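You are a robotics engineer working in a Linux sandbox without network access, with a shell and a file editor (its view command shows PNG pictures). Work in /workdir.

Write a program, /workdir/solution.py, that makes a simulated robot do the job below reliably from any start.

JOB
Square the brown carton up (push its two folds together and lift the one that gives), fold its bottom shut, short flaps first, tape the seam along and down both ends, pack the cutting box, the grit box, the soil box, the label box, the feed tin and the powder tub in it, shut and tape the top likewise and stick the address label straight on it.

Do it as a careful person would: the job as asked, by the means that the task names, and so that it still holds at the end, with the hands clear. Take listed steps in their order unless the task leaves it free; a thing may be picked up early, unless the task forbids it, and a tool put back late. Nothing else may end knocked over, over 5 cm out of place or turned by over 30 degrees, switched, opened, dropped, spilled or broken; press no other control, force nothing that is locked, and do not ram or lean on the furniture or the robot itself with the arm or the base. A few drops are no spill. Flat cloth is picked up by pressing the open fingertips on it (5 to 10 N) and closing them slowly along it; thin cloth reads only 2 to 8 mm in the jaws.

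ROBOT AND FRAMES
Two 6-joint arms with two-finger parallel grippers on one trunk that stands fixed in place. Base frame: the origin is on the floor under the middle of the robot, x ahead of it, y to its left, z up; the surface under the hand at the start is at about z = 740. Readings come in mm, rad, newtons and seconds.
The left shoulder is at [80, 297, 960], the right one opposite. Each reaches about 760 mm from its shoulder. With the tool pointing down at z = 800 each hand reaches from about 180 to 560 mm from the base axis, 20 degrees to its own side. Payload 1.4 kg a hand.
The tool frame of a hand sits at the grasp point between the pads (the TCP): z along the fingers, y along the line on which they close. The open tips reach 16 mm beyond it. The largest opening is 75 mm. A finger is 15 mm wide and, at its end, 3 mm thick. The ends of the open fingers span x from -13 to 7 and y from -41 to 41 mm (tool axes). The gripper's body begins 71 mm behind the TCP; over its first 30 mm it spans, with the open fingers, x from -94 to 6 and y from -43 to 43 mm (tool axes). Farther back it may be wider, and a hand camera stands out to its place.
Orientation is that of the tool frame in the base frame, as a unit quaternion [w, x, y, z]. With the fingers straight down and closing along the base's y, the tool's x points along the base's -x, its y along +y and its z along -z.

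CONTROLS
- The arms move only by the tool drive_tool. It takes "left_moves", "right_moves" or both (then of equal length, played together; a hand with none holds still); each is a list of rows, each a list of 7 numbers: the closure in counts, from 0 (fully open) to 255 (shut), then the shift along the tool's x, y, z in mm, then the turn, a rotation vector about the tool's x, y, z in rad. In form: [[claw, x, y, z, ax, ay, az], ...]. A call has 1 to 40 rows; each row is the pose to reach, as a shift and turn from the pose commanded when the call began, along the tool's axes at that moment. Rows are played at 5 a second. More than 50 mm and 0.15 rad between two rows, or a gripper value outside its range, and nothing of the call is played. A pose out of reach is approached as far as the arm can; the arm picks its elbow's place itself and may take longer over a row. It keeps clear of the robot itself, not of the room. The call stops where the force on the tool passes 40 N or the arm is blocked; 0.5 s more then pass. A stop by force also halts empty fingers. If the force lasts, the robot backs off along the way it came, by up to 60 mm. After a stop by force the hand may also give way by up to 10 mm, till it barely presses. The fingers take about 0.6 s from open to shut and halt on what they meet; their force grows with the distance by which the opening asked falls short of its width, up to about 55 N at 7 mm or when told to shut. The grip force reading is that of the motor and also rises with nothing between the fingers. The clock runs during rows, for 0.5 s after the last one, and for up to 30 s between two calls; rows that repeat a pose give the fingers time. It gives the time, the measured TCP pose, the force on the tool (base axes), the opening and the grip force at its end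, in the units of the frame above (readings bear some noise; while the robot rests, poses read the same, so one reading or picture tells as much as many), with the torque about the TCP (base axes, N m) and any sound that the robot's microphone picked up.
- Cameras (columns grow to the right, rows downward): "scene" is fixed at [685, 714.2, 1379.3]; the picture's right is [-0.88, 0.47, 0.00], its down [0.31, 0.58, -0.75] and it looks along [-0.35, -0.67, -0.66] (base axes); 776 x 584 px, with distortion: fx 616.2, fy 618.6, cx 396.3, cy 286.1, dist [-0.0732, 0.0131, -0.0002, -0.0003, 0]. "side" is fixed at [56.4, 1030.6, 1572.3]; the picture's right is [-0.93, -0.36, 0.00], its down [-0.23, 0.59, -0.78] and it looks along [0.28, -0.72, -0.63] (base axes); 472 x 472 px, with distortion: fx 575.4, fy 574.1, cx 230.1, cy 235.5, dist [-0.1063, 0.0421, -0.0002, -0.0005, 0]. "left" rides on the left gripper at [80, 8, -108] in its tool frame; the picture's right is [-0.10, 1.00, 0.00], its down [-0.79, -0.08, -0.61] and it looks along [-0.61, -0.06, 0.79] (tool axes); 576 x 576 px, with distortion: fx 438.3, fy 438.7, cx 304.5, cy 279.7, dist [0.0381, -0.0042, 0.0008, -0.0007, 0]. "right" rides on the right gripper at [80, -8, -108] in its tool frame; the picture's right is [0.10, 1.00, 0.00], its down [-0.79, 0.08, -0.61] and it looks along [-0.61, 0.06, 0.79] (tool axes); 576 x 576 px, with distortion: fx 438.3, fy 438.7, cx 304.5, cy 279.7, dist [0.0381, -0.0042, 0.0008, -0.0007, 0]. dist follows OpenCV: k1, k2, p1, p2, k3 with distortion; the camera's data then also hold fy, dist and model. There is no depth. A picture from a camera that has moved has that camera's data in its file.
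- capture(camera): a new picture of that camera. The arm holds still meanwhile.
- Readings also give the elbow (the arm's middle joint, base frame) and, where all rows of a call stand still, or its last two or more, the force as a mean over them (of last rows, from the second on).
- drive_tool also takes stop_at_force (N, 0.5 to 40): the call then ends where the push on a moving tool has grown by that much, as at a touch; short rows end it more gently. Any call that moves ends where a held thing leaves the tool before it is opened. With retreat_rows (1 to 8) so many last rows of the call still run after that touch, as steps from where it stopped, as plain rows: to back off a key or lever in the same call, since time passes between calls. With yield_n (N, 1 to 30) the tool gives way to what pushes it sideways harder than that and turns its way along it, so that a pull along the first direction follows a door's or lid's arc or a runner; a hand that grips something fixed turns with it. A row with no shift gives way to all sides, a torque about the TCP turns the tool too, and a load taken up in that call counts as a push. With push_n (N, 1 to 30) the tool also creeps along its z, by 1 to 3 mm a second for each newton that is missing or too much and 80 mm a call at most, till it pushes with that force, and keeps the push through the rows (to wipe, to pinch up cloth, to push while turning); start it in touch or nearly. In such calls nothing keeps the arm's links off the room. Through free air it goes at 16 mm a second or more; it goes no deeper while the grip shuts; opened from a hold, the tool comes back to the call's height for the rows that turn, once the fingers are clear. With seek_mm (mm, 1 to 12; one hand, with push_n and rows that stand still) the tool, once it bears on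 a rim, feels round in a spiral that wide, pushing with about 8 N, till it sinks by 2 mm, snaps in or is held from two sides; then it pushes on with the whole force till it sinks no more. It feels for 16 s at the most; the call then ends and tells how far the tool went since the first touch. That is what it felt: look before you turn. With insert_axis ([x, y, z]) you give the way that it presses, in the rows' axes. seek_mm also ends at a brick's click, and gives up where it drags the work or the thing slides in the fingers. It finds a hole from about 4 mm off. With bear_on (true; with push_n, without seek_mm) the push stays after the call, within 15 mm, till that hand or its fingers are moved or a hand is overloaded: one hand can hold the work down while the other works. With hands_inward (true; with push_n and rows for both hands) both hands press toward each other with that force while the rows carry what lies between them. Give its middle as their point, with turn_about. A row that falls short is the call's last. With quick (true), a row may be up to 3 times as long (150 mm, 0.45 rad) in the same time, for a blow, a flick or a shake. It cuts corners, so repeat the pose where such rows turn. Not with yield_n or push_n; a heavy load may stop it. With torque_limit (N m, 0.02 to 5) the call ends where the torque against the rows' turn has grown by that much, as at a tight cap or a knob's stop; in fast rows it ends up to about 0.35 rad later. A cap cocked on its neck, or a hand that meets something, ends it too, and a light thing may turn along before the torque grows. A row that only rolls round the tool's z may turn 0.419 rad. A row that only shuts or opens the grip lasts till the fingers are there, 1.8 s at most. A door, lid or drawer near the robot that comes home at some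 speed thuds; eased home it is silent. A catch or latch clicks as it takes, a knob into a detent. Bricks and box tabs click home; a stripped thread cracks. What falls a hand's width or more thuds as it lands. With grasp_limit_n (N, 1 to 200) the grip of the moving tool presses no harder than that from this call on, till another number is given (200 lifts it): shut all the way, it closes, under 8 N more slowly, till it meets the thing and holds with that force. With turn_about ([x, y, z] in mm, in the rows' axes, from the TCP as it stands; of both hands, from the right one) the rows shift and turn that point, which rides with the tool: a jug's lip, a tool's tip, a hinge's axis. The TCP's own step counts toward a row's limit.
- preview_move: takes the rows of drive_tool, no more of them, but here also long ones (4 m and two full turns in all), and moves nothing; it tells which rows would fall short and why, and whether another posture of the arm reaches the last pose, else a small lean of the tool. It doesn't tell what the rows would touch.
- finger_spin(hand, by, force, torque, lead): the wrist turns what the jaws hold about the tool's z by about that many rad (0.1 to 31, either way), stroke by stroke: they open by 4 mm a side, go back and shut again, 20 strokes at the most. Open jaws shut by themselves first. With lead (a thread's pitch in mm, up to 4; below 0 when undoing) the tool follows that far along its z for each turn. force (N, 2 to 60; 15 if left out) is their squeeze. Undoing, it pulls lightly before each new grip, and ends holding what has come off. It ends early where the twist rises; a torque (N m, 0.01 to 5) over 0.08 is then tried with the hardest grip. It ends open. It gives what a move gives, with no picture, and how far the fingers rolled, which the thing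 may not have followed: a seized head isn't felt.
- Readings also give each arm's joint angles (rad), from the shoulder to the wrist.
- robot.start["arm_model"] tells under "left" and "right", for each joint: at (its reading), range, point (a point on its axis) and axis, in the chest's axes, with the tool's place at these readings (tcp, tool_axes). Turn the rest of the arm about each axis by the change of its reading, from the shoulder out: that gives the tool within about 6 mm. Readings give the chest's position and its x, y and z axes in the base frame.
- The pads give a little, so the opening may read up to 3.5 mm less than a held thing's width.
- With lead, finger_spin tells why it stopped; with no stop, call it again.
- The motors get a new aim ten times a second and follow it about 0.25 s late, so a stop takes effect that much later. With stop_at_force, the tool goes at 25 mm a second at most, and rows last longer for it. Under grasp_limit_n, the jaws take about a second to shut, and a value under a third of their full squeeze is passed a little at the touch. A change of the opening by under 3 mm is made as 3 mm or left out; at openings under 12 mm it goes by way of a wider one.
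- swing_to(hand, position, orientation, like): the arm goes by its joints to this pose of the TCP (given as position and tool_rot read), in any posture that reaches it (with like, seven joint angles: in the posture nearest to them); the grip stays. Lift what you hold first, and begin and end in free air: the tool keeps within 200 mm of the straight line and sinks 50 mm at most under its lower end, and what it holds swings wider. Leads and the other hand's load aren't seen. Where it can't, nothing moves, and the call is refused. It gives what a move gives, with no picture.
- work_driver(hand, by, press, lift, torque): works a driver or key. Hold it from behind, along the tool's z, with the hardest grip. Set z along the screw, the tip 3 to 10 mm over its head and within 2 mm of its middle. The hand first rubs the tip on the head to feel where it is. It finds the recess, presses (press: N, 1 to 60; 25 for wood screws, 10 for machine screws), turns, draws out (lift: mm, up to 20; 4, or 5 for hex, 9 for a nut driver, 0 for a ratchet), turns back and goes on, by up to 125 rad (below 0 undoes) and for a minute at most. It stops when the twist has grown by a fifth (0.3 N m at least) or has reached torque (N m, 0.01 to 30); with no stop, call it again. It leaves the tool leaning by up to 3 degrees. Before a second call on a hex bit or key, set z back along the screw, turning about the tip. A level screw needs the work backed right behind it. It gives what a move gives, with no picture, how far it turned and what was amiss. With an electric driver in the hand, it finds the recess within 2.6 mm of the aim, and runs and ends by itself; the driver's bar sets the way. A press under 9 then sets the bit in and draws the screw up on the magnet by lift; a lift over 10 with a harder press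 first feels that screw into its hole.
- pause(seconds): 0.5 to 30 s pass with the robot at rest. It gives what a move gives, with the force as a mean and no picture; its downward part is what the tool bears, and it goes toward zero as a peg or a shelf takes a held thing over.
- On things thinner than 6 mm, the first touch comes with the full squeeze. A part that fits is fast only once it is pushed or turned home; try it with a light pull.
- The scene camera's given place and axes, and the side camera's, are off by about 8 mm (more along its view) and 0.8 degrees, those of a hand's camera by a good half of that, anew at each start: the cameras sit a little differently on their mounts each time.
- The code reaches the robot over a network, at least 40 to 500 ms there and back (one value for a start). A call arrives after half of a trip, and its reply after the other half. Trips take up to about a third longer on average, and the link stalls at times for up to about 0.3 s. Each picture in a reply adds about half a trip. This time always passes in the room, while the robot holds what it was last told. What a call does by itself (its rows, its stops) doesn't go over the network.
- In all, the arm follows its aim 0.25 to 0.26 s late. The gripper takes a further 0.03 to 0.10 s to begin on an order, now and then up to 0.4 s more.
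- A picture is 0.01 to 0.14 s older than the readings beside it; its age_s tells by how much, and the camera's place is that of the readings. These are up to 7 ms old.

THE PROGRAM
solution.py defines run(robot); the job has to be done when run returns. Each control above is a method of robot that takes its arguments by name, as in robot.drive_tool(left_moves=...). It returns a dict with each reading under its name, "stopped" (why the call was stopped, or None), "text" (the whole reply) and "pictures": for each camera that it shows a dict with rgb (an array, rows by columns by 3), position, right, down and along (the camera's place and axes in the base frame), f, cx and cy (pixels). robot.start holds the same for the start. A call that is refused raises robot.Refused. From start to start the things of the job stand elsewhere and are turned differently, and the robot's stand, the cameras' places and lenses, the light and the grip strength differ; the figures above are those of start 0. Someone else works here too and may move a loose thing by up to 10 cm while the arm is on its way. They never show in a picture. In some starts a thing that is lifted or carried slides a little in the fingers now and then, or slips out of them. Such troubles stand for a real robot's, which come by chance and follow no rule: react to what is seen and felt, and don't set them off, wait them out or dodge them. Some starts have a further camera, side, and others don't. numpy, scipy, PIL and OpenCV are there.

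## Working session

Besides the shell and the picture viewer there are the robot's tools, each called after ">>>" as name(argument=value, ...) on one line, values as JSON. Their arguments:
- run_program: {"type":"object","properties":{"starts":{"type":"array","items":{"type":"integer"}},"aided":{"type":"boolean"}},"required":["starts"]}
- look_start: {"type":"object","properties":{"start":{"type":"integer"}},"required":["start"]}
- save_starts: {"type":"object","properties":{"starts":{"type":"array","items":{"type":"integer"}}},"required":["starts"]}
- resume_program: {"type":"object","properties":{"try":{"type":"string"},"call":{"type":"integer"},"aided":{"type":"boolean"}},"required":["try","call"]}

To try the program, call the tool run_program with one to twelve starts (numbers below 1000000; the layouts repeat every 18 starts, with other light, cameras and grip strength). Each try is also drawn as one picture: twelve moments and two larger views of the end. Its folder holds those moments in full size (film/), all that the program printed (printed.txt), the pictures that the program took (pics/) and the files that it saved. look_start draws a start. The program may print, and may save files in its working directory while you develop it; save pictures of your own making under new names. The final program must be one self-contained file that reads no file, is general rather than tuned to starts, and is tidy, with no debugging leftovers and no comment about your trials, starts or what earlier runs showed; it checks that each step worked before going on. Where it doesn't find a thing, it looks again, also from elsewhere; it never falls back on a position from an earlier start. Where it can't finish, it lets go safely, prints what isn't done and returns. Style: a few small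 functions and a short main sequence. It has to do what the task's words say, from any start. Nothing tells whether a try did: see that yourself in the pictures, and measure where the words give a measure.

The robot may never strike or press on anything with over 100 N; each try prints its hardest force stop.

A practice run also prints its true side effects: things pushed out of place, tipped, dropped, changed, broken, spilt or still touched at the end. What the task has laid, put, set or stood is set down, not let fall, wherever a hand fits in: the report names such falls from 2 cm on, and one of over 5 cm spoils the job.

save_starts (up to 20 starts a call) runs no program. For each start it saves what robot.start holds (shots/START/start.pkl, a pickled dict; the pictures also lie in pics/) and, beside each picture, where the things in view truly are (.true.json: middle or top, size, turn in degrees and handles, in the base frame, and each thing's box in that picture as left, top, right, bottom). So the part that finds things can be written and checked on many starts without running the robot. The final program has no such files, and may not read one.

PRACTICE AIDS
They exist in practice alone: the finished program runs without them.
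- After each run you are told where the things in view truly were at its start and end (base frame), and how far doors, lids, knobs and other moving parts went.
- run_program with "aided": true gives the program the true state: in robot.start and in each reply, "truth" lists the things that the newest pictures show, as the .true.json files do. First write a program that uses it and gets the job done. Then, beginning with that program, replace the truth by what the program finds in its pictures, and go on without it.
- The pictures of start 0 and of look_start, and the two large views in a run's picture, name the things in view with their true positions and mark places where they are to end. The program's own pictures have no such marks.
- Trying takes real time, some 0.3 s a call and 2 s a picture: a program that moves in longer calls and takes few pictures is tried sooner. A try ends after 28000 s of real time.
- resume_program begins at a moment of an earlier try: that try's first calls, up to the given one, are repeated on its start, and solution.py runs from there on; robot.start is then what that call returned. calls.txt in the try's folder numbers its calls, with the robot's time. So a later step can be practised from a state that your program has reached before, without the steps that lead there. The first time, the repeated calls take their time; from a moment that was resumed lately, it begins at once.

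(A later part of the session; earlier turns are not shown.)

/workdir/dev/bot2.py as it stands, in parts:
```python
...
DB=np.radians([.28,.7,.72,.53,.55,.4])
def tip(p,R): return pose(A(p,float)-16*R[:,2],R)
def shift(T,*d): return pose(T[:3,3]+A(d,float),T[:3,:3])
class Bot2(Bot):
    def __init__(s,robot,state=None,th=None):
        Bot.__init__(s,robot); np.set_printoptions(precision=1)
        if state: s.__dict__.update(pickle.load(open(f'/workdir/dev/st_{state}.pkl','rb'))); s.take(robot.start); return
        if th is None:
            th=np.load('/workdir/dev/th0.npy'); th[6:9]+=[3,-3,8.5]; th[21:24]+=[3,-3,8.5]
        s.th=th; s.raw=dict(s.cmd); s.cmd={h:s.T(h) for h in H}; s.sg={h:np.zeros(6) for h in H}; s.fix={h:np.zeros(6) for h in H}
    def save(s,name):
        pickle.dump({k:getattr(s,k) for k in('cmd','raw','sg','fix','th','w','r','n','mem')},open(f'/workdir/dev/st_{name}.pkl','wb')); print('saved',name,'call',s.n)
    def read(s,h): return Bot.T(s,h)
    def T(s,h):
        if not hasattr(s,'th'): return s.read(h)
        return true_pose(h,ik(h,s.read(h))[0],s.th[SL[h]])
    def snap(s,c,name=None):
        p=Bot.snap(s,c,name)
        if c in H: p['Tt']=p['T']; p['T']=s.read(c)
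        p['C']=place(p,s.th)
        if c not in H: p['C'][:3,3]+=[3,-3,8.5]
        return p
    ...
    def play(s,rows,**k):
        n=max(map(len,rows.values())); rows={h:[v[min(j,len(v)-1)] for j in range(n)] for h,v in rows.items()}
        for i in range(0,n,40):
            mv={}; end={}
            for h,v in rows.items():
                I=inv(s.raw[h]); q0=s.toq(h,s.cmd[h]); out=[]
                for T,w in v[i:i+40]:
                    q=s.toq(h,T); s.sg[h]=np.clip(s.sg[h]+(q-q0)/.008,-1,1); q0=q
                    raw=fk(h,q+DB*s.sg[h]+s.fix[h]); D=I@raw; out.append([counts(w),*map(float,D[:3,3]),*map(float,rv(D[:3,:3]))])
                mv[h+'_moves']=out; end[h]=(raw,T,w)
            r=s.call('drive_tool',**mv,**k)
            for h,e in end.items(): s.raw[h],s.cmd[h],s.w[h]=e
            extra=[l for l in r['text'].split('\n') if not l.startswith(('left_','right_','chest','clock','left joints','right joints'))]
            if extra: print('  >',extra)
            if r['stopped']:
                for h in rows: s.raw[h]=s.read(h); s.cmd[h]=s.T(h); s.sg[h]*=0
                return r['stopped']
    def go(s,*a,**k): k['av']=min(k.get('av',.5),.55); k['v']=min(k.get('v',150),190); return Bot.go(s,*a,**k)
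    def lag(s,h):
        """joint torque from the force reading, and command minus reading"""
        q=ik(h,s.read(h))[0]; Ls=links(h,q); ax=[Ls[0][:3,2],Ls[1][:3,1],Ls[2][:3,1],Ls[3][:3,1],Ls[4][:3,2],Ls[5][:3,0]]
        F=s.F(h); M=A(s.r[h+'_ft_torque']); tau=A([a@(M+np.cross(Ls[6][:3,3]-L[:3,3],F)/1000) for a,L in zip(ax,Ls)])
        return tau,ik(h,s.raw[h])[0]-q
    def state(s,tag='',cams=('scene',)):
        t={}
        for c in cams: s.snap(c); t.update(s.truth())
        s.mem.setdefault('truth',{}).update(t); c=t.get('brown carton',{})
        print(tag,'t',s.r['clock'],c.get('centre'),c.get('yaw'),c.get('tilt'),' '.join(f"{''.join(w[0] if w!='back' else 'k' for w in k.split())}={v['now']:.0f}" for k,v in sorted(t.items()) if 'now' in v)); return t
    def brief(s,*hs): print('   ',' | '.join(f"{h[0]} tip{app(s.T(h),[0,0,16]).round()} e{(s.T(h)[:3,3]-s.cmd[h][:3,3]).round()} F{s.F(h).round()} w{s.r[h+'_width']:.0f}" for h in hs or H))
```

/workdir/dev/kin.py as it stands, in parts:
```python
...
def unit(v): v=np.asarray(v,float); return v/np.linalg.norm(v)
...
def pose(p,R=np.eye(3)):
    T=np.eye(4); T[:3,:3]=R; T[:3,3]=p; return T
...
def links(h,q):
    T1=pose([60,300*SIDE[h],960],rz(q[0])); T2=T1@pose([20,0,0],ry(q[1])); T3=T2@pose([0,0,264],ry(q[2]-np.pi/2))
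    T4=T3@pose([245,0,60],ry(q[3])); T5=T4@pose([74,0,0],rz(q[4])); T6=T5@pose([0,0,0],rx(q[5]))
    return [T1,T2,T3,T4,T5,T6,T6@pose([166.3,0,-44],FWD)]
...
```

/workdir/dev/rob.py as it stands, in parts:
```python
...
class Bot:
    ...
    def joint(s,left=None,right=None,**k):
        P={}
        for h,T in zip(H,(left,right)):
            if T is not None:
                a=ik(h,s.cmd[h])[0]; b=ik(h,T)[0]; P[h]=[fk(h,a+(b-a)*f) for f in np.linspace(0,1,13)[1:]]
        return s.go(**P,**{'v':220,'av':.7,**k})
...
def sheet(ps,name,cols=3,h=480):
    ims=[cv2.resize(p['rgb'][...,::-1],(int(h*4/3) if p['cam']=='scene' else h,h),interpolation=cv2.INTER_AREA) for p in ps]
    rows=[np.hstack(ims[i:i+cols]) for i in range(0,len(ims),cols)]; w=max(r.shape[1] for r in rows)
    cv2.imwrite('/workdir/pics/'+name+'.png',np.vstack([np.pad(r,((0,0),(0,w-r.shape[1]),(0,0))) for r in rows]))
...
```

>>> run_program(starts=[0], aided=true)

```text
start 0: the program ran to its end; ended at 19 s after 23 calls; force stops 0; side effects: pk carton right is still touched; pk carton left is still touched; picture: runs/006_start0/film.png
truly, at the start (base frame, mm): brown carton middle [429.0, 21.0, 742.0], turned -90.0 degrees; cutting box middle [272.0, 385.0, 760.0], turned 95.0 degrees; brown carton inside top [384.0, 21.0, 828.0], turned -90.0 degrees; grit box middle [316.0, 240.0, 759.0], turned 174.0 degrees; soil box middle [412.0, 363.0, 760.0], turned -18.0 degrees; label box middle [443.0, 209.0, 752.0], turned 26.0 degrees; feed tin middle [526.0, 367.0, 759.0], turned 14.0 degrees; powder tub middle [561.0, 184.0, 760.0], turned 93.0 degrees; address label middle [611.0, -191.0, 815.0], turned -98.0 degrees; brown carton front bottom flap middle [335.0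, 22.0, 742.0], turned to 0.0 degrees (shut 90.0, open 0.0); brown carton left bottom flap middle [339.0, 57.0, 749.0], turned to 0.0 degrees (shut 90.0, open 0.0); brown carton back bottom flap middle [334.0, -148.0, 752.0], turned to 0.0 degrees (shut 90.0, open 0.0); brown carton left wall middle [429.0, 56.0, 749.0], turned to 2.0 degrees (shut 90.0, open 0.0); brown carton back wall middle [428.0, -149.0, 752.0], turned to 178.0 degrees (shut 90.0, open 0.0); brown carton left top flap middle [519.0, 56.0, 749.0], turned to 0.0 degrees (shut 90.0, open 0.0); brown carton front top flap middle [523.0, 21.0, 742.0], turned to 0.0 degrees (shut 90.0, open 0.0)
truly, at the end (base frame, mm): brown carton middle [461.0, 39.0, 788.0], turned -75.0 degrees; cutting box middle [272.0, 385.0, 760.0], turned 95.0 degrees; brown carton inside top [409.0, 59.0, 868.0], turned -75.0 degrees; grit box middle [316.0, 240.0, 759.0], turned 174.0 degrees; soil box middle [412.0, 363.0, 760.0], turned -18.0 degrees; label box middle [516.0, 260.0, 752.0], turned 27.0 degrees; feed tin middle [526.0, 367.0, 759.0], turned 14.0 degrees; powder tub middle [558.0, 201.0, 760.0], turned 90.0 degrees; address label middle [611.0, -191.0, 818.0], turned -98.0 degrees; brown carton left wall middle [452.0, 72.0, 781.0], turned to 2.0 degrees (shut 90.0, open 0.0); brown carton right wall middle [511.0, -143.0, 869.0], turned to 2.0 degrees (shut 90.0, open 0.0); brown carton right bottom flap middle [425.0, -167.0, 869.0], turned to -0.0 degrees (shut 90.0, open 0.0); brown carton left bottom flap middle [365.0, 48.0, 780.0], turned to 0.0 degrees (shut 90.0, open 0.0); brown carton left top flap middle [539.0, 97.0, 781.0], turned to 0.0 degrees (shut 90.0, open 0.0); brown carton back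 wall middle [502.0, -109.0, 862.0], turned to 178.0 degrees (shut 90.0, open 0.0); brown carton back bottom flap middle [411.0, -134.0, 862.0], turned to 0.0 degrees (shut 90.0, open 0.0)
truly, parts that move: brown carton front bottom flap turns from 90 (shut) to 0 (open) degrees: 0 at the start, 0 to 0 on the way, 0 at the end; brown carton left bottom flap turns from 90 (shut) to 0 (open) degrees: 0 at the start, 0 to 0 on the way, 0 at the end; brown carton back bottom flap turns from 90 (shut) to 0 (open) degrees: 0 at the start, 0 to 0 on the way, 0 at the end; brown carton left wall turns from 90 (shut) to 0 (open) degrees: 2 at the start, 2 to 2 on the way, 2 at the end; brown carton back wall turns from 90 (shut) to 0 (open) degrees: 178 at the start, 178 to 178 on the way, 178 at the end; brown carton left top flap turns from 90 (shut) to 0 (open) degrees: 0 at the start, 0 to 0 on the way, 0 at the end; brown carton front top flap turns from 90 (shut) to 0 (open) degrees: 0 at the start, 0 to 0 on the way, 0 at the end; brown carton back top flap turns from 90 (shut) to 0 (open) degrees: 0 at the start, 0 to 0 on the way, 0 at the end
```

```bash
cd /workdir/dev; cat log.txt; rm log.txt
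```

```text
    l tip[427. 153. 742.] e[-2.  1. -1.] F[-0.  1.  1.] w0 | r tip[ 424. -280.  750.] e[-4.  3.  7.] F[-4.  2.  5.] w0
down t 4.6 [429.0, 21.0, 742.0] -90.0 0 kbf=0 kw=178 fbf=0 lbf=0 ltf=0 lw=2
push 15 t 5.9 [430.0, 25.0, 742.0] -91.0 0 kbf=0 kw=178 fbf=0 lbf=0 ltf=0 lw=2
    l tip[424. 143. 742.] e[-5.  3. -1.] F[-3.  1.  1.] w0 | r tip[ 426. -268.  744.] e[-2.  1.  0.] F[ 2. -1. -2.] w0
push 25 t 7.2 [430.0, 25.0, 742.0] -90.0 0 kbf=0 ktf=0 kw=178 fbf=0 lbf=0 ltf=0 lw=2
    l tip[424. 141. 742.] e[-5.  9. -1.] F[-2.  4.  3.] w0 | r tip[ 428. -266.  740.] e[-1. -7. -3.] F[ 4. -6. -2.] w0
push 35 t 8.3 [430.0, 25.0, 742.0] -90.0 0 kbf=0 kw=178 fbf=0 ftf=0 lbf=0 ltf=0 lw=2
    l tip[425. 141. 742.] e[-4. 16. -1.] F[-4.  6.  2.] w0 | r tip[ 428. -265.  740.] e[ -0. -16.  -3.] F[ 2. -7.  3.] w0
push 50 t 9.7 [431.0, 25.0, 742.0] -90.0 0 kbf=0 kw=178 fbf=0 ftf=0 lbf=0 ltf=0 lw=2
    l tip[425. 140. 742.] e[-3. 27. -1.] F[-6.  8.  4.] w0 | r tip[ 429. -264.  740.] e[  0. -30.  -2.] F[  2. -11.   2.] w0
arc 15 t 11.1 [431.0, 25.0, 748.0] -90.0 3 kbf=0 kw=178 fbf=0 ftf=0 lbf=0 ltf=0 lw=2
    l tip[425. 140. 742.] e[-4. 27. -1.] F[-4.  9.  5.] w0 | r tip[ 431. -263.  763.] e[  2. -30. -13.] F[  1. -10.  -2.] w0
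arc 30 t 12.6 [432.0, 26.0, 758.0] -90.0 8 kbf=0 kw=178 fbf=0 ftf=0 lbf=0 ltf=0 lw=2
    l tip[425. 140. 742.] e[-4. 27. -1.] F[-3. 10.  5.] w0 | r tip[ 434. -259.  798.] e[  5. -39. -13.] F[ -0. -12.  -0.] w0
arc 45 t 14.2 [434.0, 28.0, 767.0] -89.0 12 kbf=0 kw=178 fbf=0 ftf=0 lbf=0 ltf=0 lw=2
    l tip[425. 141. 741.] e[-3. 27. -1.] F[-4. 10.  5.] w0 | r tip[ 442. -253.  828.] e[ 12. -54. -13.] F[  0. -16.   1.] w0
arc 60 t 15.8 [438.0, 30.0, 775.0] -87.0 16 kbf=0 kw=178 fbf=0 ftf=0 lbf=0 ltf=0 lw=2
    l tip[425. 141. 741.] e[-3. 28. -1.] F[-4. 10.  5.] w0 | r tip[ 456. -245.  855.] e[ 26. -75. -10.] F[  1. -20.   4.] w0
arc 75 t 17.3 [446.0, 32.0, 780.0] -83.0 19 kbf=0 kw=178 fbf=0 ftf=0 lbf=0 ltf=0 lw=2
    l tip[425. 141. 742.] e[-4. 28. -1.] F[-4. 10.  6.] w0 | r tip[ 483. -236.  873.] e[ 51. -99.  -7.] F[  2. -24.   5.] w0
arc 90 t 19.0 [461.0, 39.0, 788.0] -75.0 23 kbf=0 kw=178 fbf=0 ftf=0 lbf=0 ltf=0 lw=2
    l tip[425. 142. 742.] e[-4. 29. -1.] F[-4. 11.  7.] w0 | r tip[ 529. -215.  896.] e[  95. -115.    9.] F[  8. -26.   9.] w0
saved a call 23
```

View /workdir/pics/a.png

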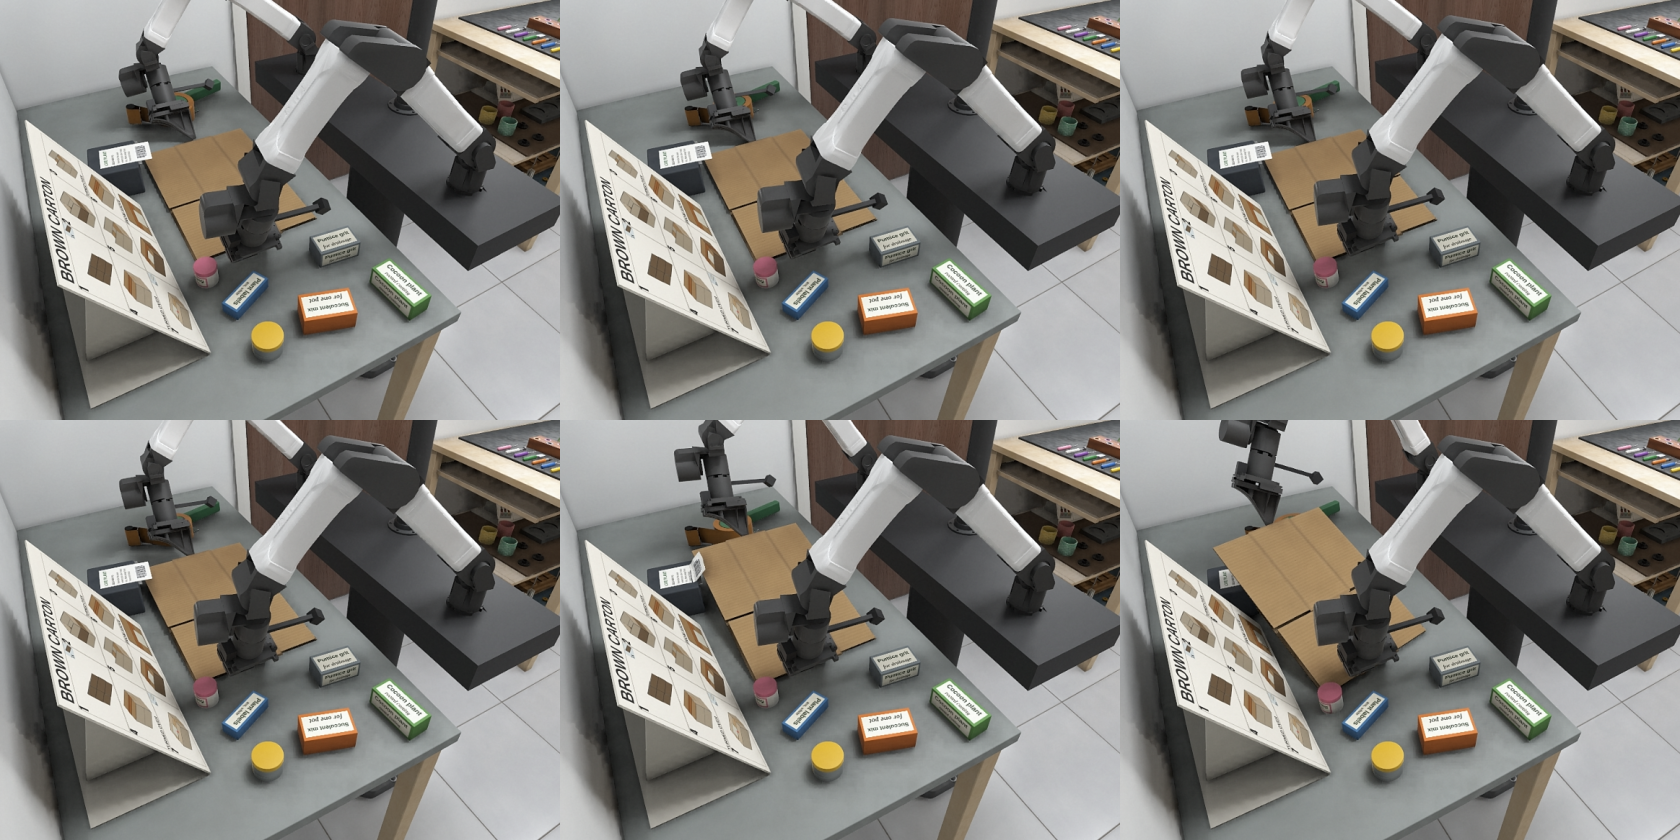

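```bash
cd /workdir/dev; python3 - <<'E'
s=open('bot2.py').read()
s=s.replace("raw=fk(h,q+DB*s.sg[h]+s.fix[h]);","ff=s.ff[h]+(s.push.get(h,s.ff[h])-s.ff[h])*min(1,(len(out)+1)/min(40,n-i,s.ramp)); raw=fk(h,q+DB*s.sg[h]+s.fix[h]+torques(h,q,app(T,s.at[h]),ff)/KP);")
s=s.replace("mv[h+'_moves']=out;","s.ff[h]=ff; mv[h+'_moves']=out;")
s=s.replace("s.sg[h]*=0\n","s.sg[h]*=0; s.ff[h]=np.zeros(3); s.push.pop(h,0)\n")
s=s.replace("Bot.__init__(s,robot);","Bot.__init__(s,robot); s.ff={h:np.zeros(3) for h in H}; s.push={}; s.ramp=40; s.at={h:A([0,0,12.]) for h in H};")
s=s.replace("('cmd','raw',","('ff','push','at','cmd','raw',")
s=s.replace("def tip(","""KP=A([80,80,80,10,10,10.])
def torques(h,q,P,F):
    Ls=links(h,q); ax=[Ls[0][:3,2],Ls[1][:3,1],Ls[2][:3,1],Ls[3][:3,1],Ls[4][:3,2],Ls[5][:3,0]]
    return A([a@np.cross(P-L[:3,3],F)/1000 for a,L in zip(ax,Ls)])
def tip(""")
s=s.replace("F=s.F(h); M=","F=A(s.r.get(h+'_mean force',s.F(h))); M=")
s=s.replace("F{s.F(h).round()} w","r{np.degrees(rv(s.T(h)[:3,:3]@s.cmd[h][:3,:3].T)).round()} F{s.F(h).round()} w")
open('bot2.py','w').write(s)
E
cat > exp.py <<'E'
from bot2 import *
def run(robot):
    b=Bot2(robot)
    RL=Rz(80)@DOWN; RR=Rz(-90)@DOWN
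    b.joint(left=tip([429,158,830],RL),right=tip([428,-290,830],RR),wl=0,wr=0); 
    b.go(left=tip([429,156,741],RL),right=tip([428,-284,742],RR),v=80); b.brief(); b.state('down')
    b.go(left=tip([429,147,741],RL),right=tip([428,-275,742],RR),v=30); D=[]
    for f in (3,6,9,12,15,18,21,24,27,30):
        b.push={'left':A([0,-f,-1.]),'right':A([0,f,0.])}; b.ramp=5
        b.go(left=b.cmd['left'],right=b.cmd['right'],hold=8); t=b.state(f'push {f}'); b.brief(); D.append([b.lag(h) for h in H])
        if t['left wall']['now']>6: break
    D=A(D); print('Kp',[[np.polyfit(D[:,k,1,j],-D[:,k,0,j],1)[0].round() for j in range(6)] for k in range(2)])
    b.save('a'); b.snap('left'); b.snap('right')
    sheet([b.log[i] for i in (-3,-2,-1)],'a',3,480)
E
```

```text
(no output)
```

>>> run_program(starts=[0], aided=true)

```text
start 0: the program ran to its end; ended at 32 s after 26 calls; force stops 0; side effects: pk carton left is still touched; pk carton back is still touched; picture: runs/007_start0/film.png
truly, at the start (base frame, mm): brown carton middle [429.0, 21.0, 742.0], turned -90.0 degrees; cutting box middle [272.0, 385.0, 760.0], turned 95.0 degrees; brown carton inside top [384.0, 21.0, 828.0], turned -90.0 degrees; grit box middle [316.0, 240.0, 759.0], turned 174.0 degrees; soil box middle [412.0, 363.0, 760.0], turned -18.0 degrees; label box middle [443.0, 209.0, 752.0], turned 26.0 degrees; feed tin middle [526.0, 367.0, 759.0], turned 14.0 degrees; powder tub middle [561.0, 184.0, 760.0], turned 93.0 degrees; address label middle [611.0, -191.0, 815.0], turned -98.0 degrees; brown carton front bottom flap middle [335.0, 22.0, 742.0], turned to 0.0 degrees (shut 90.0, open 0.0); brown carton left bottom flap middle [339.0, 57.0, 749.0], turned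 to 0.0 degrees (shut 90.0, open 0.0); brown carton back bottom flap middle [334.0, -148.0, 752.0], turned to 0.0 degrees (shut 90.0, open 0.0); brown carton left wall middle [429.0, 56.0, 749.0], turned to 2.0 degrees (shut 90.0, open 0.0); brown carton back wall middle [428.0, -149.0, 752.0], turned to 178.0 degrees (shut 90.0, open 0.0); brown carton left top flap middle [519.0, 56.0, 749.0], turned to 0.0 degrees (shut 90.0, open 0.0); brown carton front top flap middle [523.0, 21.0, 742.0], turned to 0.0 degrees (shut 90.0, open 0.0)
truly, at the end (base frame, mm): brown carton middle [430.0, 25.0, 742.0], turned -91.0 degrees; cutting box middle [272.0, 385.0, 760.0], turned 95.0 degrees; grit box middle [316.0, 240.0, 759.0], turned 174.0 degrees; soil box middle [412.0, 363.0, 760.0], turned -18.0 degrees; label box middle [443.0, 210.0, 752.0], turned 26.0 degrees; feed tin middle [526.0, 367.0, 759.0], turned 14.0 degrees; powder tub middle [561.0, 184.0, 760.0], turned 93.0 degrees; address label middle [611.0, -191.0, 815.0], turned -98.0 degrees; brown carton left wall middle [431.0, 60.0, 749.0], turned to 2.0 degrees (shut 90.0, open 0.0); brown carton back wall middle [428.0, -145.0, 752.0], turned to 178.0 degrees (shut 90.0, open 0.0); brown carton left top flap middle [521.0, 59.0, 749.0], turned to 0.0 degrees (shut 90.0, open 0.0); brown carton left bottom flap middle [341.0, 61.0, 749.0], turned to 0.0 degrees (shut 90.0, open 0.0); brown carton back bottom flap middle [334.0, -144.0, 752.0], turned to 0.0 degrees (shut 90.0, open 0.0); brown carton front top flap middle [524.0, 24.0, 742.0], turned to 0.0 degrees (shut 90.0, open 0.0); brown carton front bottom flap middle [336.0, 26.0, 742.0], turned to 0.0 degrees (shut 90.0, open 0.0); brown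 carton back top flap middle [522.0, -146.0, 752.0], turned to 0.0 degrees (shut 90.0, open 0.0)
truly, parts that move: brown carton front bottom flap turns from 90 (shut) to 0 (open) degrees: 0 at the start, 0 to 0 on the way, 0 at the end; brown carton left bottom flap turns from 90 (shut) to 0 (open) degrees: 0 at the start, 0 to 0 on the way, 0 at the end; brown carton back bottom flap turns from 90 (shut) to 0 (open) degrees: 0 at the start, 0 to 0 on the way, 0 at the end; brown carton left wall turns from 90 (shut) to 0 (open) degrees: 2 at the start, 2 to 2 on the way, 2 at the end; brown carton back wall turns from 90 (shut) to 0 (open) degrees: 178 at the start, 178 to 178 on the way, 178 at the end; brown carton left top flap turns from 90 (shut) to 0 (open) degrees: 0 at the start, 0 to 0 on the way, 0 at the end; brown carton front top flap turns from 90 (shut) to 0 (open) degrees: 0 at the start, 0 to 0 on the way, 0 at the end; brown carton back top flap turns from 90 (shut) to 0 (open) degrees: 0 at the start, 0 to 0 on the way, 0 at the end
```

```bash
cd /workdir/dev; cat log.txt; rm log.txt
```

```text
    l tip[430. 157. 743.] e[1. 1. 2.] r[ 0. -1. -0.] F[-0.  1.  2.] w0 | r tip[ 424. -284.  740.] e[-4.  0. -2.] r[ 0.  1. -0.] F[ 2. -1.  0.] w0
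down t 5.5 [429.0, 21.0, 742.0] -90.0 0 kbf=0 ktf=0 kw=178 lbf=0 ltf=0 lw=2
push 3 t 9.1 [429.0, 24.0, 742.0] -90.0 0 kbf=0 kw=178 fbf=0 ftf=0 lbf=0 ltf=0 lw=2
    l tip[430. 146. 741.] e[ 1. -1.  0.] r[-0. -0.  0.] F[-2.  4.  2.] w0 | r tip[ 425. -273.  739.] e[-3.  2. -3.] r[ 1.  0. -0.] F[ 0. -6.  2.] w0
push 6 t 11.7 [429.0, 24.0, 742.0] -90.0 0 kbf=0 kw=178 fbf=0 ftf=0 lbf=0 ltf=0 lw=2
    l tip[430. 145. 741.] e[ 1. -2. -0.] r[-0. -0.  0.] F[-1.  6.  2.] w0 | r tip[ 425. -272.  740.] e[-3.  3. -2.] r[ 1.  0. -0.] F[ 0. -6.  2.] w0
push 9 t 14.2 [429.0, 24.0, 742.0] -90.0 0 kbf=0 kw=178 fbf=0 ftf=0 lbf=0 ltf=0 lw=2
    l tip[430. 144. 741.] e[ 1. -3.  0.] r[-0. -0.  0.] F[-3.  9.  2.] w0 | r tip[ 425. -271.  740.] e[-3.  3. -2.] r[1. 1. 0.] F[  0. -10.   3.] w0
push 12 t 16.8 [429.0, 24.0, 742.0] -90.0 0 kbf=0 kw=178 fbf=0 ftf=0 lbf=0 ltf=0 lw=2
    l tip[430. 143. 742.] e[ 1. -4.  1.] r[-1. -0. -0.] F[-0. 12.  3.] w0 | r tip[ 424. -271.  740.] e[-4.  4. -2.] r[1. 1. 0.] F[ -1. -12.   1.] w0
push 15 t 19.3 [429.0, 24.0, 742.0] -90.0 0 kbf=0 kw=178 fbf=0 ftf=0 lbf=0 ltf=0 lw=2
    l tip[431. 142. 742.] e[ 2. -5.  1.] r[-1. -0. -0.] F[ 0. 15.  3.] w0 | r tip[ 424. -270.  740.] e[-3.  5. -2.] r[1. 0. 0.] F[  1. -16.   2.] w0
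push 18 t 21.9 [429.0, 24.0, 742.0] -90.0 0 kbf=0 kw=178 fbf=0 ftf=0 lbf=0 ltf=0 lw=2
    l tip[431. 141. 742.] e[ 1. -6.  1.] r[-1. -0. -0.] F[-2. 18.  1.] w0 | r tip[ 424. -269.  740.] e[-4.  6. -2.] r[1. 1. 0.] F[  0. -18.   2.] w0
push 21 t 24.4 [430.0, 24.0, 742.0] -90.0 0 kbf=0 kw=178 fbf=0 ftf=0 lbf=0 ltf=0 lw=2
    l tip[432. 140. 742.] e[ 2. -7.  1.] r[-1. -0.  0.] F[-0. 19.  2.] w0 | r tip[ 423. -268.  740.] e[-4.  6. -2.] r[1. 1. 1.] F[ -0. -21.   2.] w0
push 24 t 27.0 [430.0, 24.0, 742.0] -91.0 0 kbf=0 kw=178 fbf=0 ftf=0 lbf=0 ltf=0 lw=2
    l tip[432. 139. 743.] e[ 3. -8.  2.] r[-1. -1. -0.] F[-1. 23.  1.] w0 | r tip[ 423. -267.  741.] e[-4.  7. -1.] r[2. 1. 1.] F[  1. -25.   2.] w0
push 27 t 29.6 [430.0, 24.0, 742.0] -91.0 0 kbf=0 kw=178 fbf=0 ftf=0 lbf=0 ltf=0 lw=2
    l tip[432. 138. 743.] e[ 3. -8.  2.] r[-1. -1. -0.] F[-0. 25.  2.] w0 | r tip[ 423. -267.  741.] e[-5.  8. -1.] r[2. 1. 1.] F[ -0. -26.   2.] w0
  > ['stops so far: 1', 'stopped in row 9 (right hand): the arm was blocked (hand on something outside); the commanded pose is now the measured one']
push 30 t 31.9 [430.0, 25.0, 742.0] -91.0 0 kbf=0 kw=178 fbf=0 ftf=0 lbf=0 ltf=0 lw=2
    l tip[432. 147. 741.] e[0. 0. 0.] r[0. 0. 0.] F[-1.  2.  2.] w0 | r tip[ 424. -276.  739.] e[0. 0. 0.] r[0. 0. 0.] F[ 0.  0. -1.] w0
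Kp [[np.float64(35.0), np.float64(64.0), np.float64(19.0), np.float64(3.0), np.float64(5.0), np.float64(1.0)], [np.float64(33.0), np.float64(34.0), np.float64(59.0), np.float64(8.0), np.float64(5.0), np.float64(-10.0)]]
saved a call 24
```

View /workdir/pics/a.png

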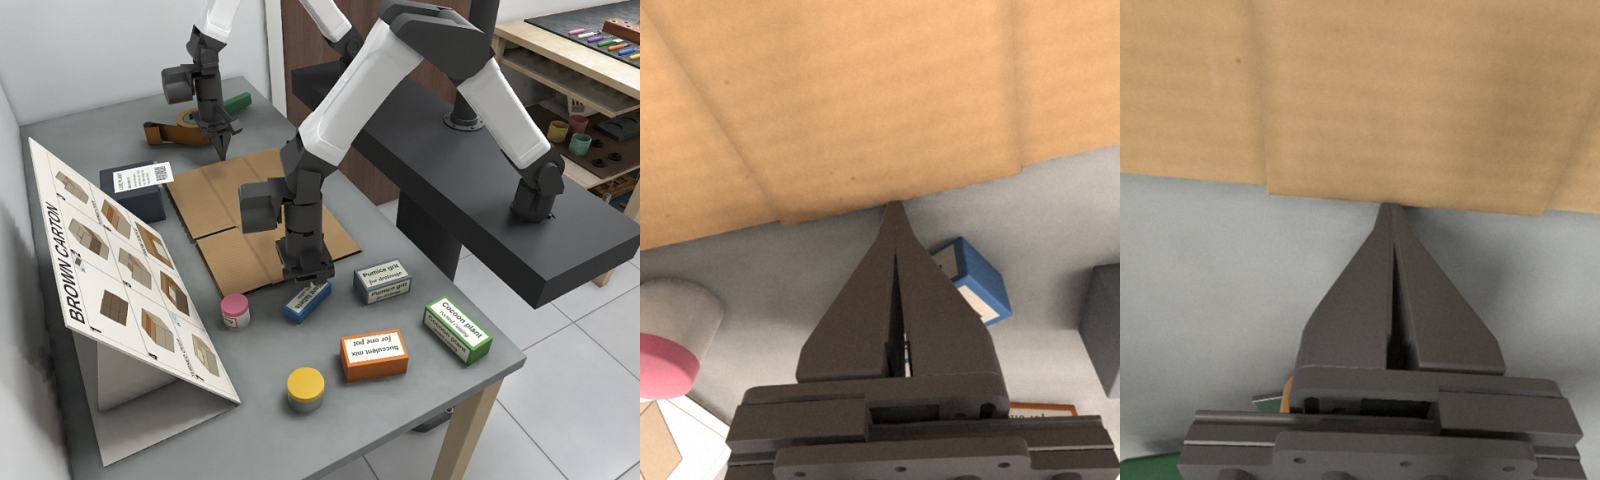

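```bash
cd /workdir/dev; cat > exp.py <<'E'
from bot2 import *
def about(P,R,off): return pose(A(P,float)-R@A(off,float),R)
def run(robot):
    b=Bot2(robot); o=[6,0,13]
    RL=Rz(85)@DOWN; RR=Rz(-90)@DOWN
    b.joint(left=tip([429,158,830],RL),right=tip([428,-290,830],RR),wl=0,wr=0); 
    b.go(left=tip([429,156,741],RL),right=tip([428,-284,742],RR),v=80)
    b.go(left=tip([429,147,741],RL),right=tip([428,-275,742],RR),v=30)
    b.push={'left':A([0,-7,0.]),'right':A([0,7,0.])}; b.ramp=5; b.go(left=b.cmd['left'],right=b.cmd['right'],hold=5)
    b.go(left=about([390,136,745],RL,o),right=about([389,-264,746],RR,o),v=40); b.state('moved'); b.brief()
    b.push={'left':A([0,-23,0.]),'right':A([0,23,0.])}; b.ramp=8; b.go(left=b.cmd['left'],right=b.cmd['right'],hold=8)
    for a in range(0,10):
        b.go(left=about([390,136,744],Rx(-a)@RL,o),right=about([389,-264,745],Rx(a)@RR,o),hold=3); t=b.state(f'lean {a}'); b.brief()
        if t['left wall']['now']>6: break
    b.save('a'); b.snap('left'); b.snap('right')
    sheet([b.log[i] for i in (-3,-2,-1)],'a',3,480)
E
```

```text
(no output)
```

>>> run_program(starts=[0], aided=true)

```text
start 0: the program ran to its end; ended at 28 s after 29 calls; force stops 0; side effects: pk carton is still touched; pk carton right is still touched; pk carton left is still touched; pk labels is still touched; picture: runs/008_start0/film.png
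truly, at the start (base frame, mm): brown carton middle [429.0, 21.0, 742.0], turned -90.0 degrees; cutting box middle [272.0, 385.0, 760.0], turned 95.0 degrees; brown carton inside top [384.0, 21.0, 828.0], turned -90.0 degrees; grit box middle [316.0, 240.0, 759.0], turned 174.0 degrees; soil box middle [412.0, 363.0, 760.0], turned -18.0 degrees; label box middle [443.0, 209.0, 752.0], turned 26.0 degrees; feed tin middle [526.0, 367.0, 759.0], turned 14.0 degrees; powder tub middle [561.0, 184.0, 760.0], turned 93.0 degrees; address label middle [611.0, -191.0, 815.0], turned -98.0 degrees; brown carton front bottom flap middle [335.0, 22.0, 742.0], turned to 0.0 degrees (shut 90.0, open 0.0); brown carton left bottom flap middle [339.0, 57.0, 749.0], turned to 0.0 degrees (shut 90.0, open 0.0); brown carton back bottom flap middle [334.0, -148.0, 752.0], turned to 0.0 degrees (shut 90.0, open 0.0); brown carton left wall middle [429.0, 56.0, 749.0], turned to 2.0 degrees (shut 90.0, open 0.0); brown carton back wall middle [428.0, -149.0, 752.0], turned to 178.0 degrees (shut 90.0, open 0.0); brown carton left top flap middle [519.0, 56.0, 749.0], turned to 0.0 degrees (shut 90.0, open 0.0); brown carton front top flap middle [523.0, 21.0, 742.0], turned to 0.0 degrees (shut 90.0, open 0.0)
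truly, at the end (base frame, mm): brown carton middle [407.0, 24.0, 743.0], turned -95.0 degrees; cutting box middle [272.0, 385.0, 760.0], turned 95.0 degrees; grit box middle [316.0, 240.0, 759.0], turned 174.0 degrees; soil box middle [412.0, 363.0, 760.0], turned -18.0 degrees; label box middle [441.0, 212.0, 752.0], turned 21.0 degrees; feed tin middle [526.0, 367.0, 759.0], turned 14.0 degrees; powder tub middle [561.0, 184.0, 760.0], turned 93.0 degrees; address label middle [611.0, -191.0, 815.0], turned -98.0 degrees; brown carton left wall middle [410.0, 59.0, 749.0], turned to 2.0 degrees (shut 90.0, open 0.0); brown carton left bottom flap middle [320.0, 67.0, 749.0], turned to 0.0 degrees (shut 90.0, open 0.0); brown carton back wall middle [391.0, -145.0, 752.0], turned to 178.0 degrees (shut 90.0, open 0.0); brown carton left top flap middle [499.0, 51.0, 749.0], turned to 0.0 degrees (shut 90.0, open 0.0); brown carton back bottom flap middle [298.0, -137.0, 752.0], turned to 0.0 degrees (shut 90.0, open 0.0); brown carton front bottom flap middle [313.0, 33.0, 742.0], turned to 0.0 degrees (shut 90.0, open 0.0); brown carton back top flap middle [484.0, -154.0, 752.0], turned to 0.0 degrees (shut 90.0, open 0.0); brown carton front top flap middle [500.0, 15.0, 743.0], turned to 0.0 degrees (shut 90.0, open 0.0)
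truly, parts that move: brown carton front bottom flap turns from 90 (shut) to 0 (open) degrees: 0 at the start, 0 to 0 on the way, 0 at the end; brown carton left bottom flap turns from 90 (shut) to 0 (open) degrees: 0 at the start, 0 to 0 on the way, 0 at the end; brown carton back bottom flap turns from 90 (shut) to 0 (open) degrees: 0 at the start, 0 to 0 on the way, 0 at the end; brown carton left wall turns from 90 (shut) to 0 (open) degrees: 2 at the start, 2 to 2 on the way, 2 at the end; brown carton back wall turns from 90 (shut) to 0 (open) degrees: 178 at the start, 178 to 178 on the way, 178 at the end; brown carton left top flap turns from 90 (shut) to 0 (open) degrees: 0 at the start, 0 to 0 on the way, 0 at the end; brown carton front top flap turns from 90 (shut) to 0 (open) degrees: 0 at the start, 0 to 0 on the way, 0 at the end; brown carton back top flap turns from 90 (shut) to 0 (open) degrees: 0 at the start, 0 to 0 on the way, 0 at the end
```

```bash
cd /workdir/dev; cat log.txt; rm log.txt
```

```text
moved t 9.9 [397.0, 26.0, 742.0] -91.0 0 kbf=0 kw=178 fbf=0 ftf=0 lbf=0 ltf=0 lw=2
    l tip[399. 146. 743.] e[8. 4. 1.] r[ 0. -1.  1.] F[4. 8. 0.] w0 | r tip[ 389. -270.  742.] e[-0. -0. -1.] r[ 1. -0. -0.] F[  3. -10.  -0.] w0
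lean 0 t 13.8 [396.0, 26.0, 742.0] -92.0 0 kbf=0 kw=178 fbf=0 ftf=0 lbf=0 ltf=0 lw=2
    l tip[399. 141. 744.] e[ 8. -0.  3.] r[-1. -2.  1.] F[ 1. 24.  1.] w0 | r tip[ 384. -266.  742.] e[-4.  3.  0.] r[1. 1. 0.] F[ -1. -24.   1.] w0
lean 1 t 15.4 [397.0, 26.0, 742.0] -92.0 0 kbf=0 kw=178 fbf=0 ftf=0 lbf=0 ltf=0 lw=2
    l tip[400. 142. 744.] e[ 9. -0.  3.] r[ 0. -2.  1.] F[ 1. 21.  1.] w0 | r tip[ 384. -266.  742.] e[-5.  3.  0.] r[1. 0. 0.] F[ -1. -22.   1.] w0
lean 2 t 17.1 [398.0, 26.0, 742.0] -93.0 0 kbf=0 kw=178 fbf=0 ftf=0 lbf=0 ltf=0 lw=2
    l tip[403. 141. 744.] e[12. -1.  4.] r[ 1. -3.  1.] F[ 2. 20. -1.] w0 | r tip[ 382. -267.  742.] e[-7.  3.  1.] r[-0.  1.  1.] F[  0. -19.   1.] w0
lean 3 t 18.7 [401.0, 25.0, 742.0] -94.0 0 kbf=0 kw=178 fbf=0 ftf=0 lbf=0 ltf=0 lw=2
    l tip[408. 140. 745.] e[17. -2.  4.] r[-0. -4.  1.] F[ 4. 22.  1.] w0 | r tip[ 378. -267.  742.] e[-10.   3.   0.] r[-0.  1.  2.] F[ -3. -22.   2.] w0
lean 4 t 20.2 [402.0, 25.0, 742.0] -94.0 0 kbf=0 kw=178 fbf=0 ftf=0 lbf=0 ltf=0 lw=2
    l tip[409. 140. 744.] e[18. -2.  4.] r[ 0. -4.  0.] F[ 3. 19. -1.] w0 | r tip[ 378. -267.  742.] e[-11.   3.   0.] r[-0.  2.  2.] F[ -2. -20.   5.] w0
lean 5 t 21.8 [403.0, 25.0, 743.0] -94.0 0 kbf=0 kw=178 fbf=0 ftf=0 lbf=0 ltf=0 lw=2
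    l tip[411. 140. 745.] e[19. -2.  5.] r[ 0. -4.  1.] F[ 3. 20. -1.] w0 | r tip[ 377. -267.  742.] e[-11.   3.   0.] r[-0.  2.  2.] F[ -4. -20.   4.] w0
lean 6 t 23.3 [407.0, 24.0, 743.0] -95.0 0 kbf=0 ktf=0 kw=178 fbf=0 lbf=0 ltf=0 lw=2
    l tip[413. 139. 746.] e[21. -2.  5.] r[-0. -4.  1.] F[ 2. 20. -1.] w0 | r tip[ 377. -267.  742.] e[-11.   3.   1.] r[0. 2. 2.] F[ -2. -22.   6.] w0
lean 7 t 24.9 [407.0, 24.0, 743.0] -95.0 0 kbf=0 ktf=0 kw=178 fbf=0 lbf=0 ltf=0 lw=2
    l tip[412. 139. 745.] e[20. -2.  4.] r[-0. -5.  1.] F[ 2. 18. -1.] w0 | r tip[ 377. -267.  742.] e[-11.   3.   1.] r[-0.  2.  1.] F[ -2. -20.   4.] w0
lean 8 t 26.4 [407.0, 24.0, 743.0] -95.0 1 kbf=0 ktf=0 kw=178 fbf=0 lbf=0 ltf=0 lw=2
    l tip[412. 139. 745.] e[21. -2.  5.] r[ 0. -5.  1.] F[ 3. 20.  1.] w0 | r tip[ 377. -267.  742.] e[-12.   3.   1.] r[-0.  2.  2.] F[ -4. -21.   5.] w0
lean 9 t 27.9 [407.0, 24.0, 743.0] -95.0 0 kbf=0 ktf=0 kw=178 fbf=0 lbf=0 ltf=0 lw=2
    l tip[412. 139. 746.] e[20. -2.  6.] r[ 0. -4.  1.] F[ 2. 20.  0.] w0 | r tip[ 377. -267.  743.] e[-11.   3.   1.] r[-1.  2.  2.] F[ -2. -21.   4.] w0
saved a call 27
```

```bash
cd /workdir/dev; cat >> bot2.py <<'E'
def about(P,R,off): return pose(A(P,float)-R@A(off,float),R)
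E
cat > exp.py <<'E'
from bot2 import *
def run(robot):
    b=Bot2(robot); o=[6,0,16]
    RL=Rx(-10)@Rz(90)@DOWN; RR=Rz(-90)@DOWN
    b.joint(left=tip([429,158,830],RL),right=tip([428,-290,830],RR),wl=0,wr=0); 
    b.go(left=tip([429,156,742],RL),right=tip([428,-284,742],RR),v=80)
    b.go(left=tip([429,147,741],RL),right=tip([428,-275,742],RR),v=30)
    b.push={'left':A([0,-7,0.]),'right':A([0,7,0.])}; b.ramp=5; b.go(left=b.cmd['left'],right=b.cmd['right'],hold=5)
    b.go(left=about([385,136,743],RL,o),right=about([389,-264,742],RR,o),v=40); b.state('moved'); b.brief()
    for zl,a in [(743,a) for a in (-1,-1,0,1,2,3,4,5,6,5,4,3,2,1,0)]:
        d=unit((app(b.T('left'),o)-app(b.T('right'),o))*[1.5,1,0])
        b.push={'left':-26*d,'right':26*d}; b.ramp=8
        b.go(left=about([390,134,zl],RL,o),right=about([389,-262,742],Rx(a)@RR,o),hold=7); t=b.state(f'lean {a}'); b.brief()
        if t['left wall']['now']>6: break
    b.save('a'); b.snap('left'); b.snap('right')
    sheet([b.log[i] for i in (-3,-2,-1)],'a',3,480)
E
```

```text
(no output)
```

>>> run_program(starts=[0], aided=true)

```text
start 0: the program ran to its end; ended at 23 s after 17 calls; force stops 0; side effects: none; picture: runs/009_start0/film.png
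truly, at the start (base frame, mm): brown carton middle [429.0, 21.0, 742.0], turned -90.0 degrees; cutting box middle [272.0, 385.0, 760.0], turned 95.0 degrees; brown carton inside top [384.0, 21.0, 828.0], turned -90.0 degrees; grit box middle [316.0, 240.0, 759.0], turned 174.0 degrees; soil box middle [412.0, 363.0, 760.0], turned -18.0 degrees; label box middle [443.0, 209.0, 752.0], turned 26.0 degrees; feed tin middle [526.0, 367.0, 759.0], turned 14.0 degrees; powder tub middle [561.0, 184.0, 760.0], turned 93.0 degrees; address label middle [611.0, -191.0, 815.0], turned -98.0 degrees; brown carton front bottom flap middle [335.0, 22.0, 742.0], turned to 0.0 degrees (shut 90.0, open 0.0); brown carton left bottom flap middle [339.0, 57.0, 749.0], turned to 0.0 degrees (shut 90.0, open 0.0); brown carton back bottom flap middle [334.0, -148.0, 752.0], turned to 0.0 degrees (shut 90.0, open 0.0); brown carton left wall middle [429.0, 56.0, 749.0], turned to 2.0 degrees (shut 90.0, open 0.0); brown carton back wall middle [428.0, -149.0, 752.0], turned to 178.0 degrees (shut 90.0, open 0.0); brown carton left top flap middle [519.0, 56.0, 749.0], turned to 0.0 degrees (shut 90.0, open 0.0); brown carton front top flap middle [523.0, 21.0, 742.0], turned to 0.0 degrees (shut 90.0, open 0.0)
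truly, at the end (base frame, mm): brown carton middle [423.0, 81.0, 742.0], turned -97.0 degrees; cutting box middle [272.0, 385.0, 760.0], turned 95.0 degrees; brown carton inside top [379.0, 87.0, 828.0], turned -97.0 degrees; grit box middle [316.0, 240.0, 759.0], turned 174.0 degrees; soil box middle [412.0, 363.0, 760.0], turned -18.0 degrees; label box middle [446.0, 230.0, 752.0], turned 11.0 degrees; feed tin middle [526.0, 367.0, 759.0], turned 14.0 degrees; powder tub middle [565.0, 203.0, 760.0], turned 92.0 degrees; address label middle [611.0, -191.0, 815.0], turned -98.0 degrees; brown carton front top flap middle [516.0, 70.0, 742.0], turned to 0.0 degrees (shut 90.0, open 0.0); brown carton left top flap middle [517.0, 105.0, 749.0], turned to 0.0 degrees (shut 90.0, open 0.0); brown carton back bottom flap middle [309.0, -76.0, 752.0], turned to 0.0 degrees (shut 90.0, open 0.0); brown carton left wall middle [427.0, 116.0, 749.0], turned to 2.0 degrees (shut 90.0, open 0.0); brown carton back top flap middle [495.0, -99.0, 752.0], turned to 0.0 degrees (shut 90.0, open 0.0); brown carton back wall middle [402.0, -87.0, 752.0], turned to 178.0 degrees (shut 90.0, open 0.0); leaflet middle [712.0, 126.0, 873.0], turned -89.0 degrees
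truly, parts that move: brown carton front bottom flap turns from 90 (shut) to 0 (open) degrees: 0 at the start, 0 to 0.1 on the way, 0.1 at the end; brown carton left bottom flap turns from 90 (shut) to 0 (open) degrees: 0 at the start, 0 to 0 on the way, 0 at the end; brown carton back bottom flap turns from 90 (shut) to 0 (open) degrees: 0 at the start, 0 to 0 on the way, 0 at the end; brown carton left wall turns from 90 (shut) to 0 (open) degrees: 2 at the start, 2 to 2 on the way, 2 at the end; brown carton back wall turns from 90 (shut) to 0 (open) degrees: 178 at the start, 178 to 178 on the way, 178 at the end; brown carton left top flap turns from 90 (shut) to 0 (open) degrees: 0 at the start, 0 to 0 on the way, 0 at the end; brown carton front top flap turns from 90 (shut) to 0 (open) degrees: 0 at the start, 0 to 0 on the way, 0 at the end; brown carton back top flap turns from 90 (shut) to 0 (open) degrees: 0 at the start, 0 to 0 on the way, 0 at the end
```

```bash
cd /workdir/dev; cut -c1-150 log.txt; rm log.txt
```

```text
moved t 10.4 [419.0, 53.0, 742.0] -95.0 0 kbf=0 kw=178 fbf=0 ftf=0 lbf=-0 ltf=0 lw=2
    l tip[392. 114. 754.] e[  6. -27.  11.] r[-6. -2. -2.] F[ 2.  1. -3.] w0 | r tip[ 385. -243.  744.] e[-4. 25.  2.] r[6. 0. 2.] F[ 3. -1.  0.] w0
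lean -1 t 12.8 [423.0, 81.0, 742.0] -97.0 0 kbf=0 ktf=0 kw=178 fbf=0 ftf=0 lbf=0 lw=2
    l tip[387.  33. 802.] e[  -2. -100.   57.] r[-26.  -2.  -9.] F[-2.  0. -1.] w0 | r tip[ 373. -159.  774.] e[-16. 103.  31.] r[25.  1.  7.] F[ 1.  
lean -1 t 15.2 [423.0, 81.0, 742.0] -97.0 0 kbf=0 ktf=0 kw=178 fbf=0 ftf=0 lbf=0 lw=2
    l tip[377.  32. 799.] e[ -12. -101.   55.] r[-25.  -0.  -9.] F[ 0. -0.  1.] w0 | r tip[ 388. -157.  779.] e[ -2. 104.  35.] r[25. -2.  7.] F[-1.  
lean 0 t 17.5 [423.0, 81.0, 742.0] -97.0 0 kbf=0 kw=178 fbf=0 ftf=0 lbf=0 ltf=0 lw=2
    l tip[404.  25. 809.] e[  13. -108.   64.] r[-27.  -7.  -9.] F[-1. -0. -0.] w0 | r tip[ 353. -159.  780.] e[-34. 102.  36.] r[26.  5.  6.] F[0. 1.
lean 1 t 19.9 [423.0, 81.0, 742.0] -97.0 0 kbf=0 ktf=0 kw=178 fbf=0 ftf=0 lbf=0 lw=2
    l tip[323.  51. 785.] e[-63. -84.  40.] r[-22.  12.  -8.] F[ 1. -0.  1.] w0 | r tip[ 445. -160.  796.] e[ 53. 101.  52.] r[ 25. -15.   8.] F[ 1.  
lean 2 t 22.4 [423.0, 81.0, 742.0] -97.0 0 kbf=0 ktf=0 kw=178 ftf=0 ltf=0 lw=2
    l tip[520.  41. 857.] e[123. -93. 111.] r[-24. -31.  -4.] F[-0. -0. -2.] w0 | r tip[ 235. -192.  779.] e[-146.   71.   34.] r[19. 32.  4.] F[-3. -
Traceback (most recent call last):
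  File "solution.py", line 6, in run
    import exp; exp.run(robot)
                ~~~~~~~^^^^^^^
  File "/workdir/dev/exp.py", line 13, in run
    b.go(left=about([390,134,zl],RL,o),right=about([389,-262,742],Rx(a)@RR,o),hold=7); t=b.state(f'lean {a}'); b.brief()
    ~~~~^^^^^^^^^^^^^^^^^^^^^^^^^^^^^^^^^^^^^^^^^^^^^^^^^^^^^^^^^^^^^^^^^^^^^^^^^^^^^
  File "/workdir/dev/bot2.py", line 47, in go
    def go(s,*a,**k): k['av']=min(k.get('av',.5),.55); k['v']=min(k.get('v',150),190); return Bot.go(s,*a,**k)
                                                                                              ~~~~~~^^^^^^^^^^
  File "/workdir/dev/rob.py", line 58, in go
    return s.play(rows,**k)
           ~~~~~~^^^^^^^^^^
  File "/workdir/dev/bot2.py", line 40, in play
    r=s.call('drive_tool',**mv,**k)
  File "/workdir/dev/rob.py", line 17, in call
    s.n+=1; r=getattr(s.robot,f)(**k); s.take(r); return r
              ~~~~~~~~~~~~~~~~~~^^^^^
Refused: row 1 steps farther than a row can; nothing moved
```

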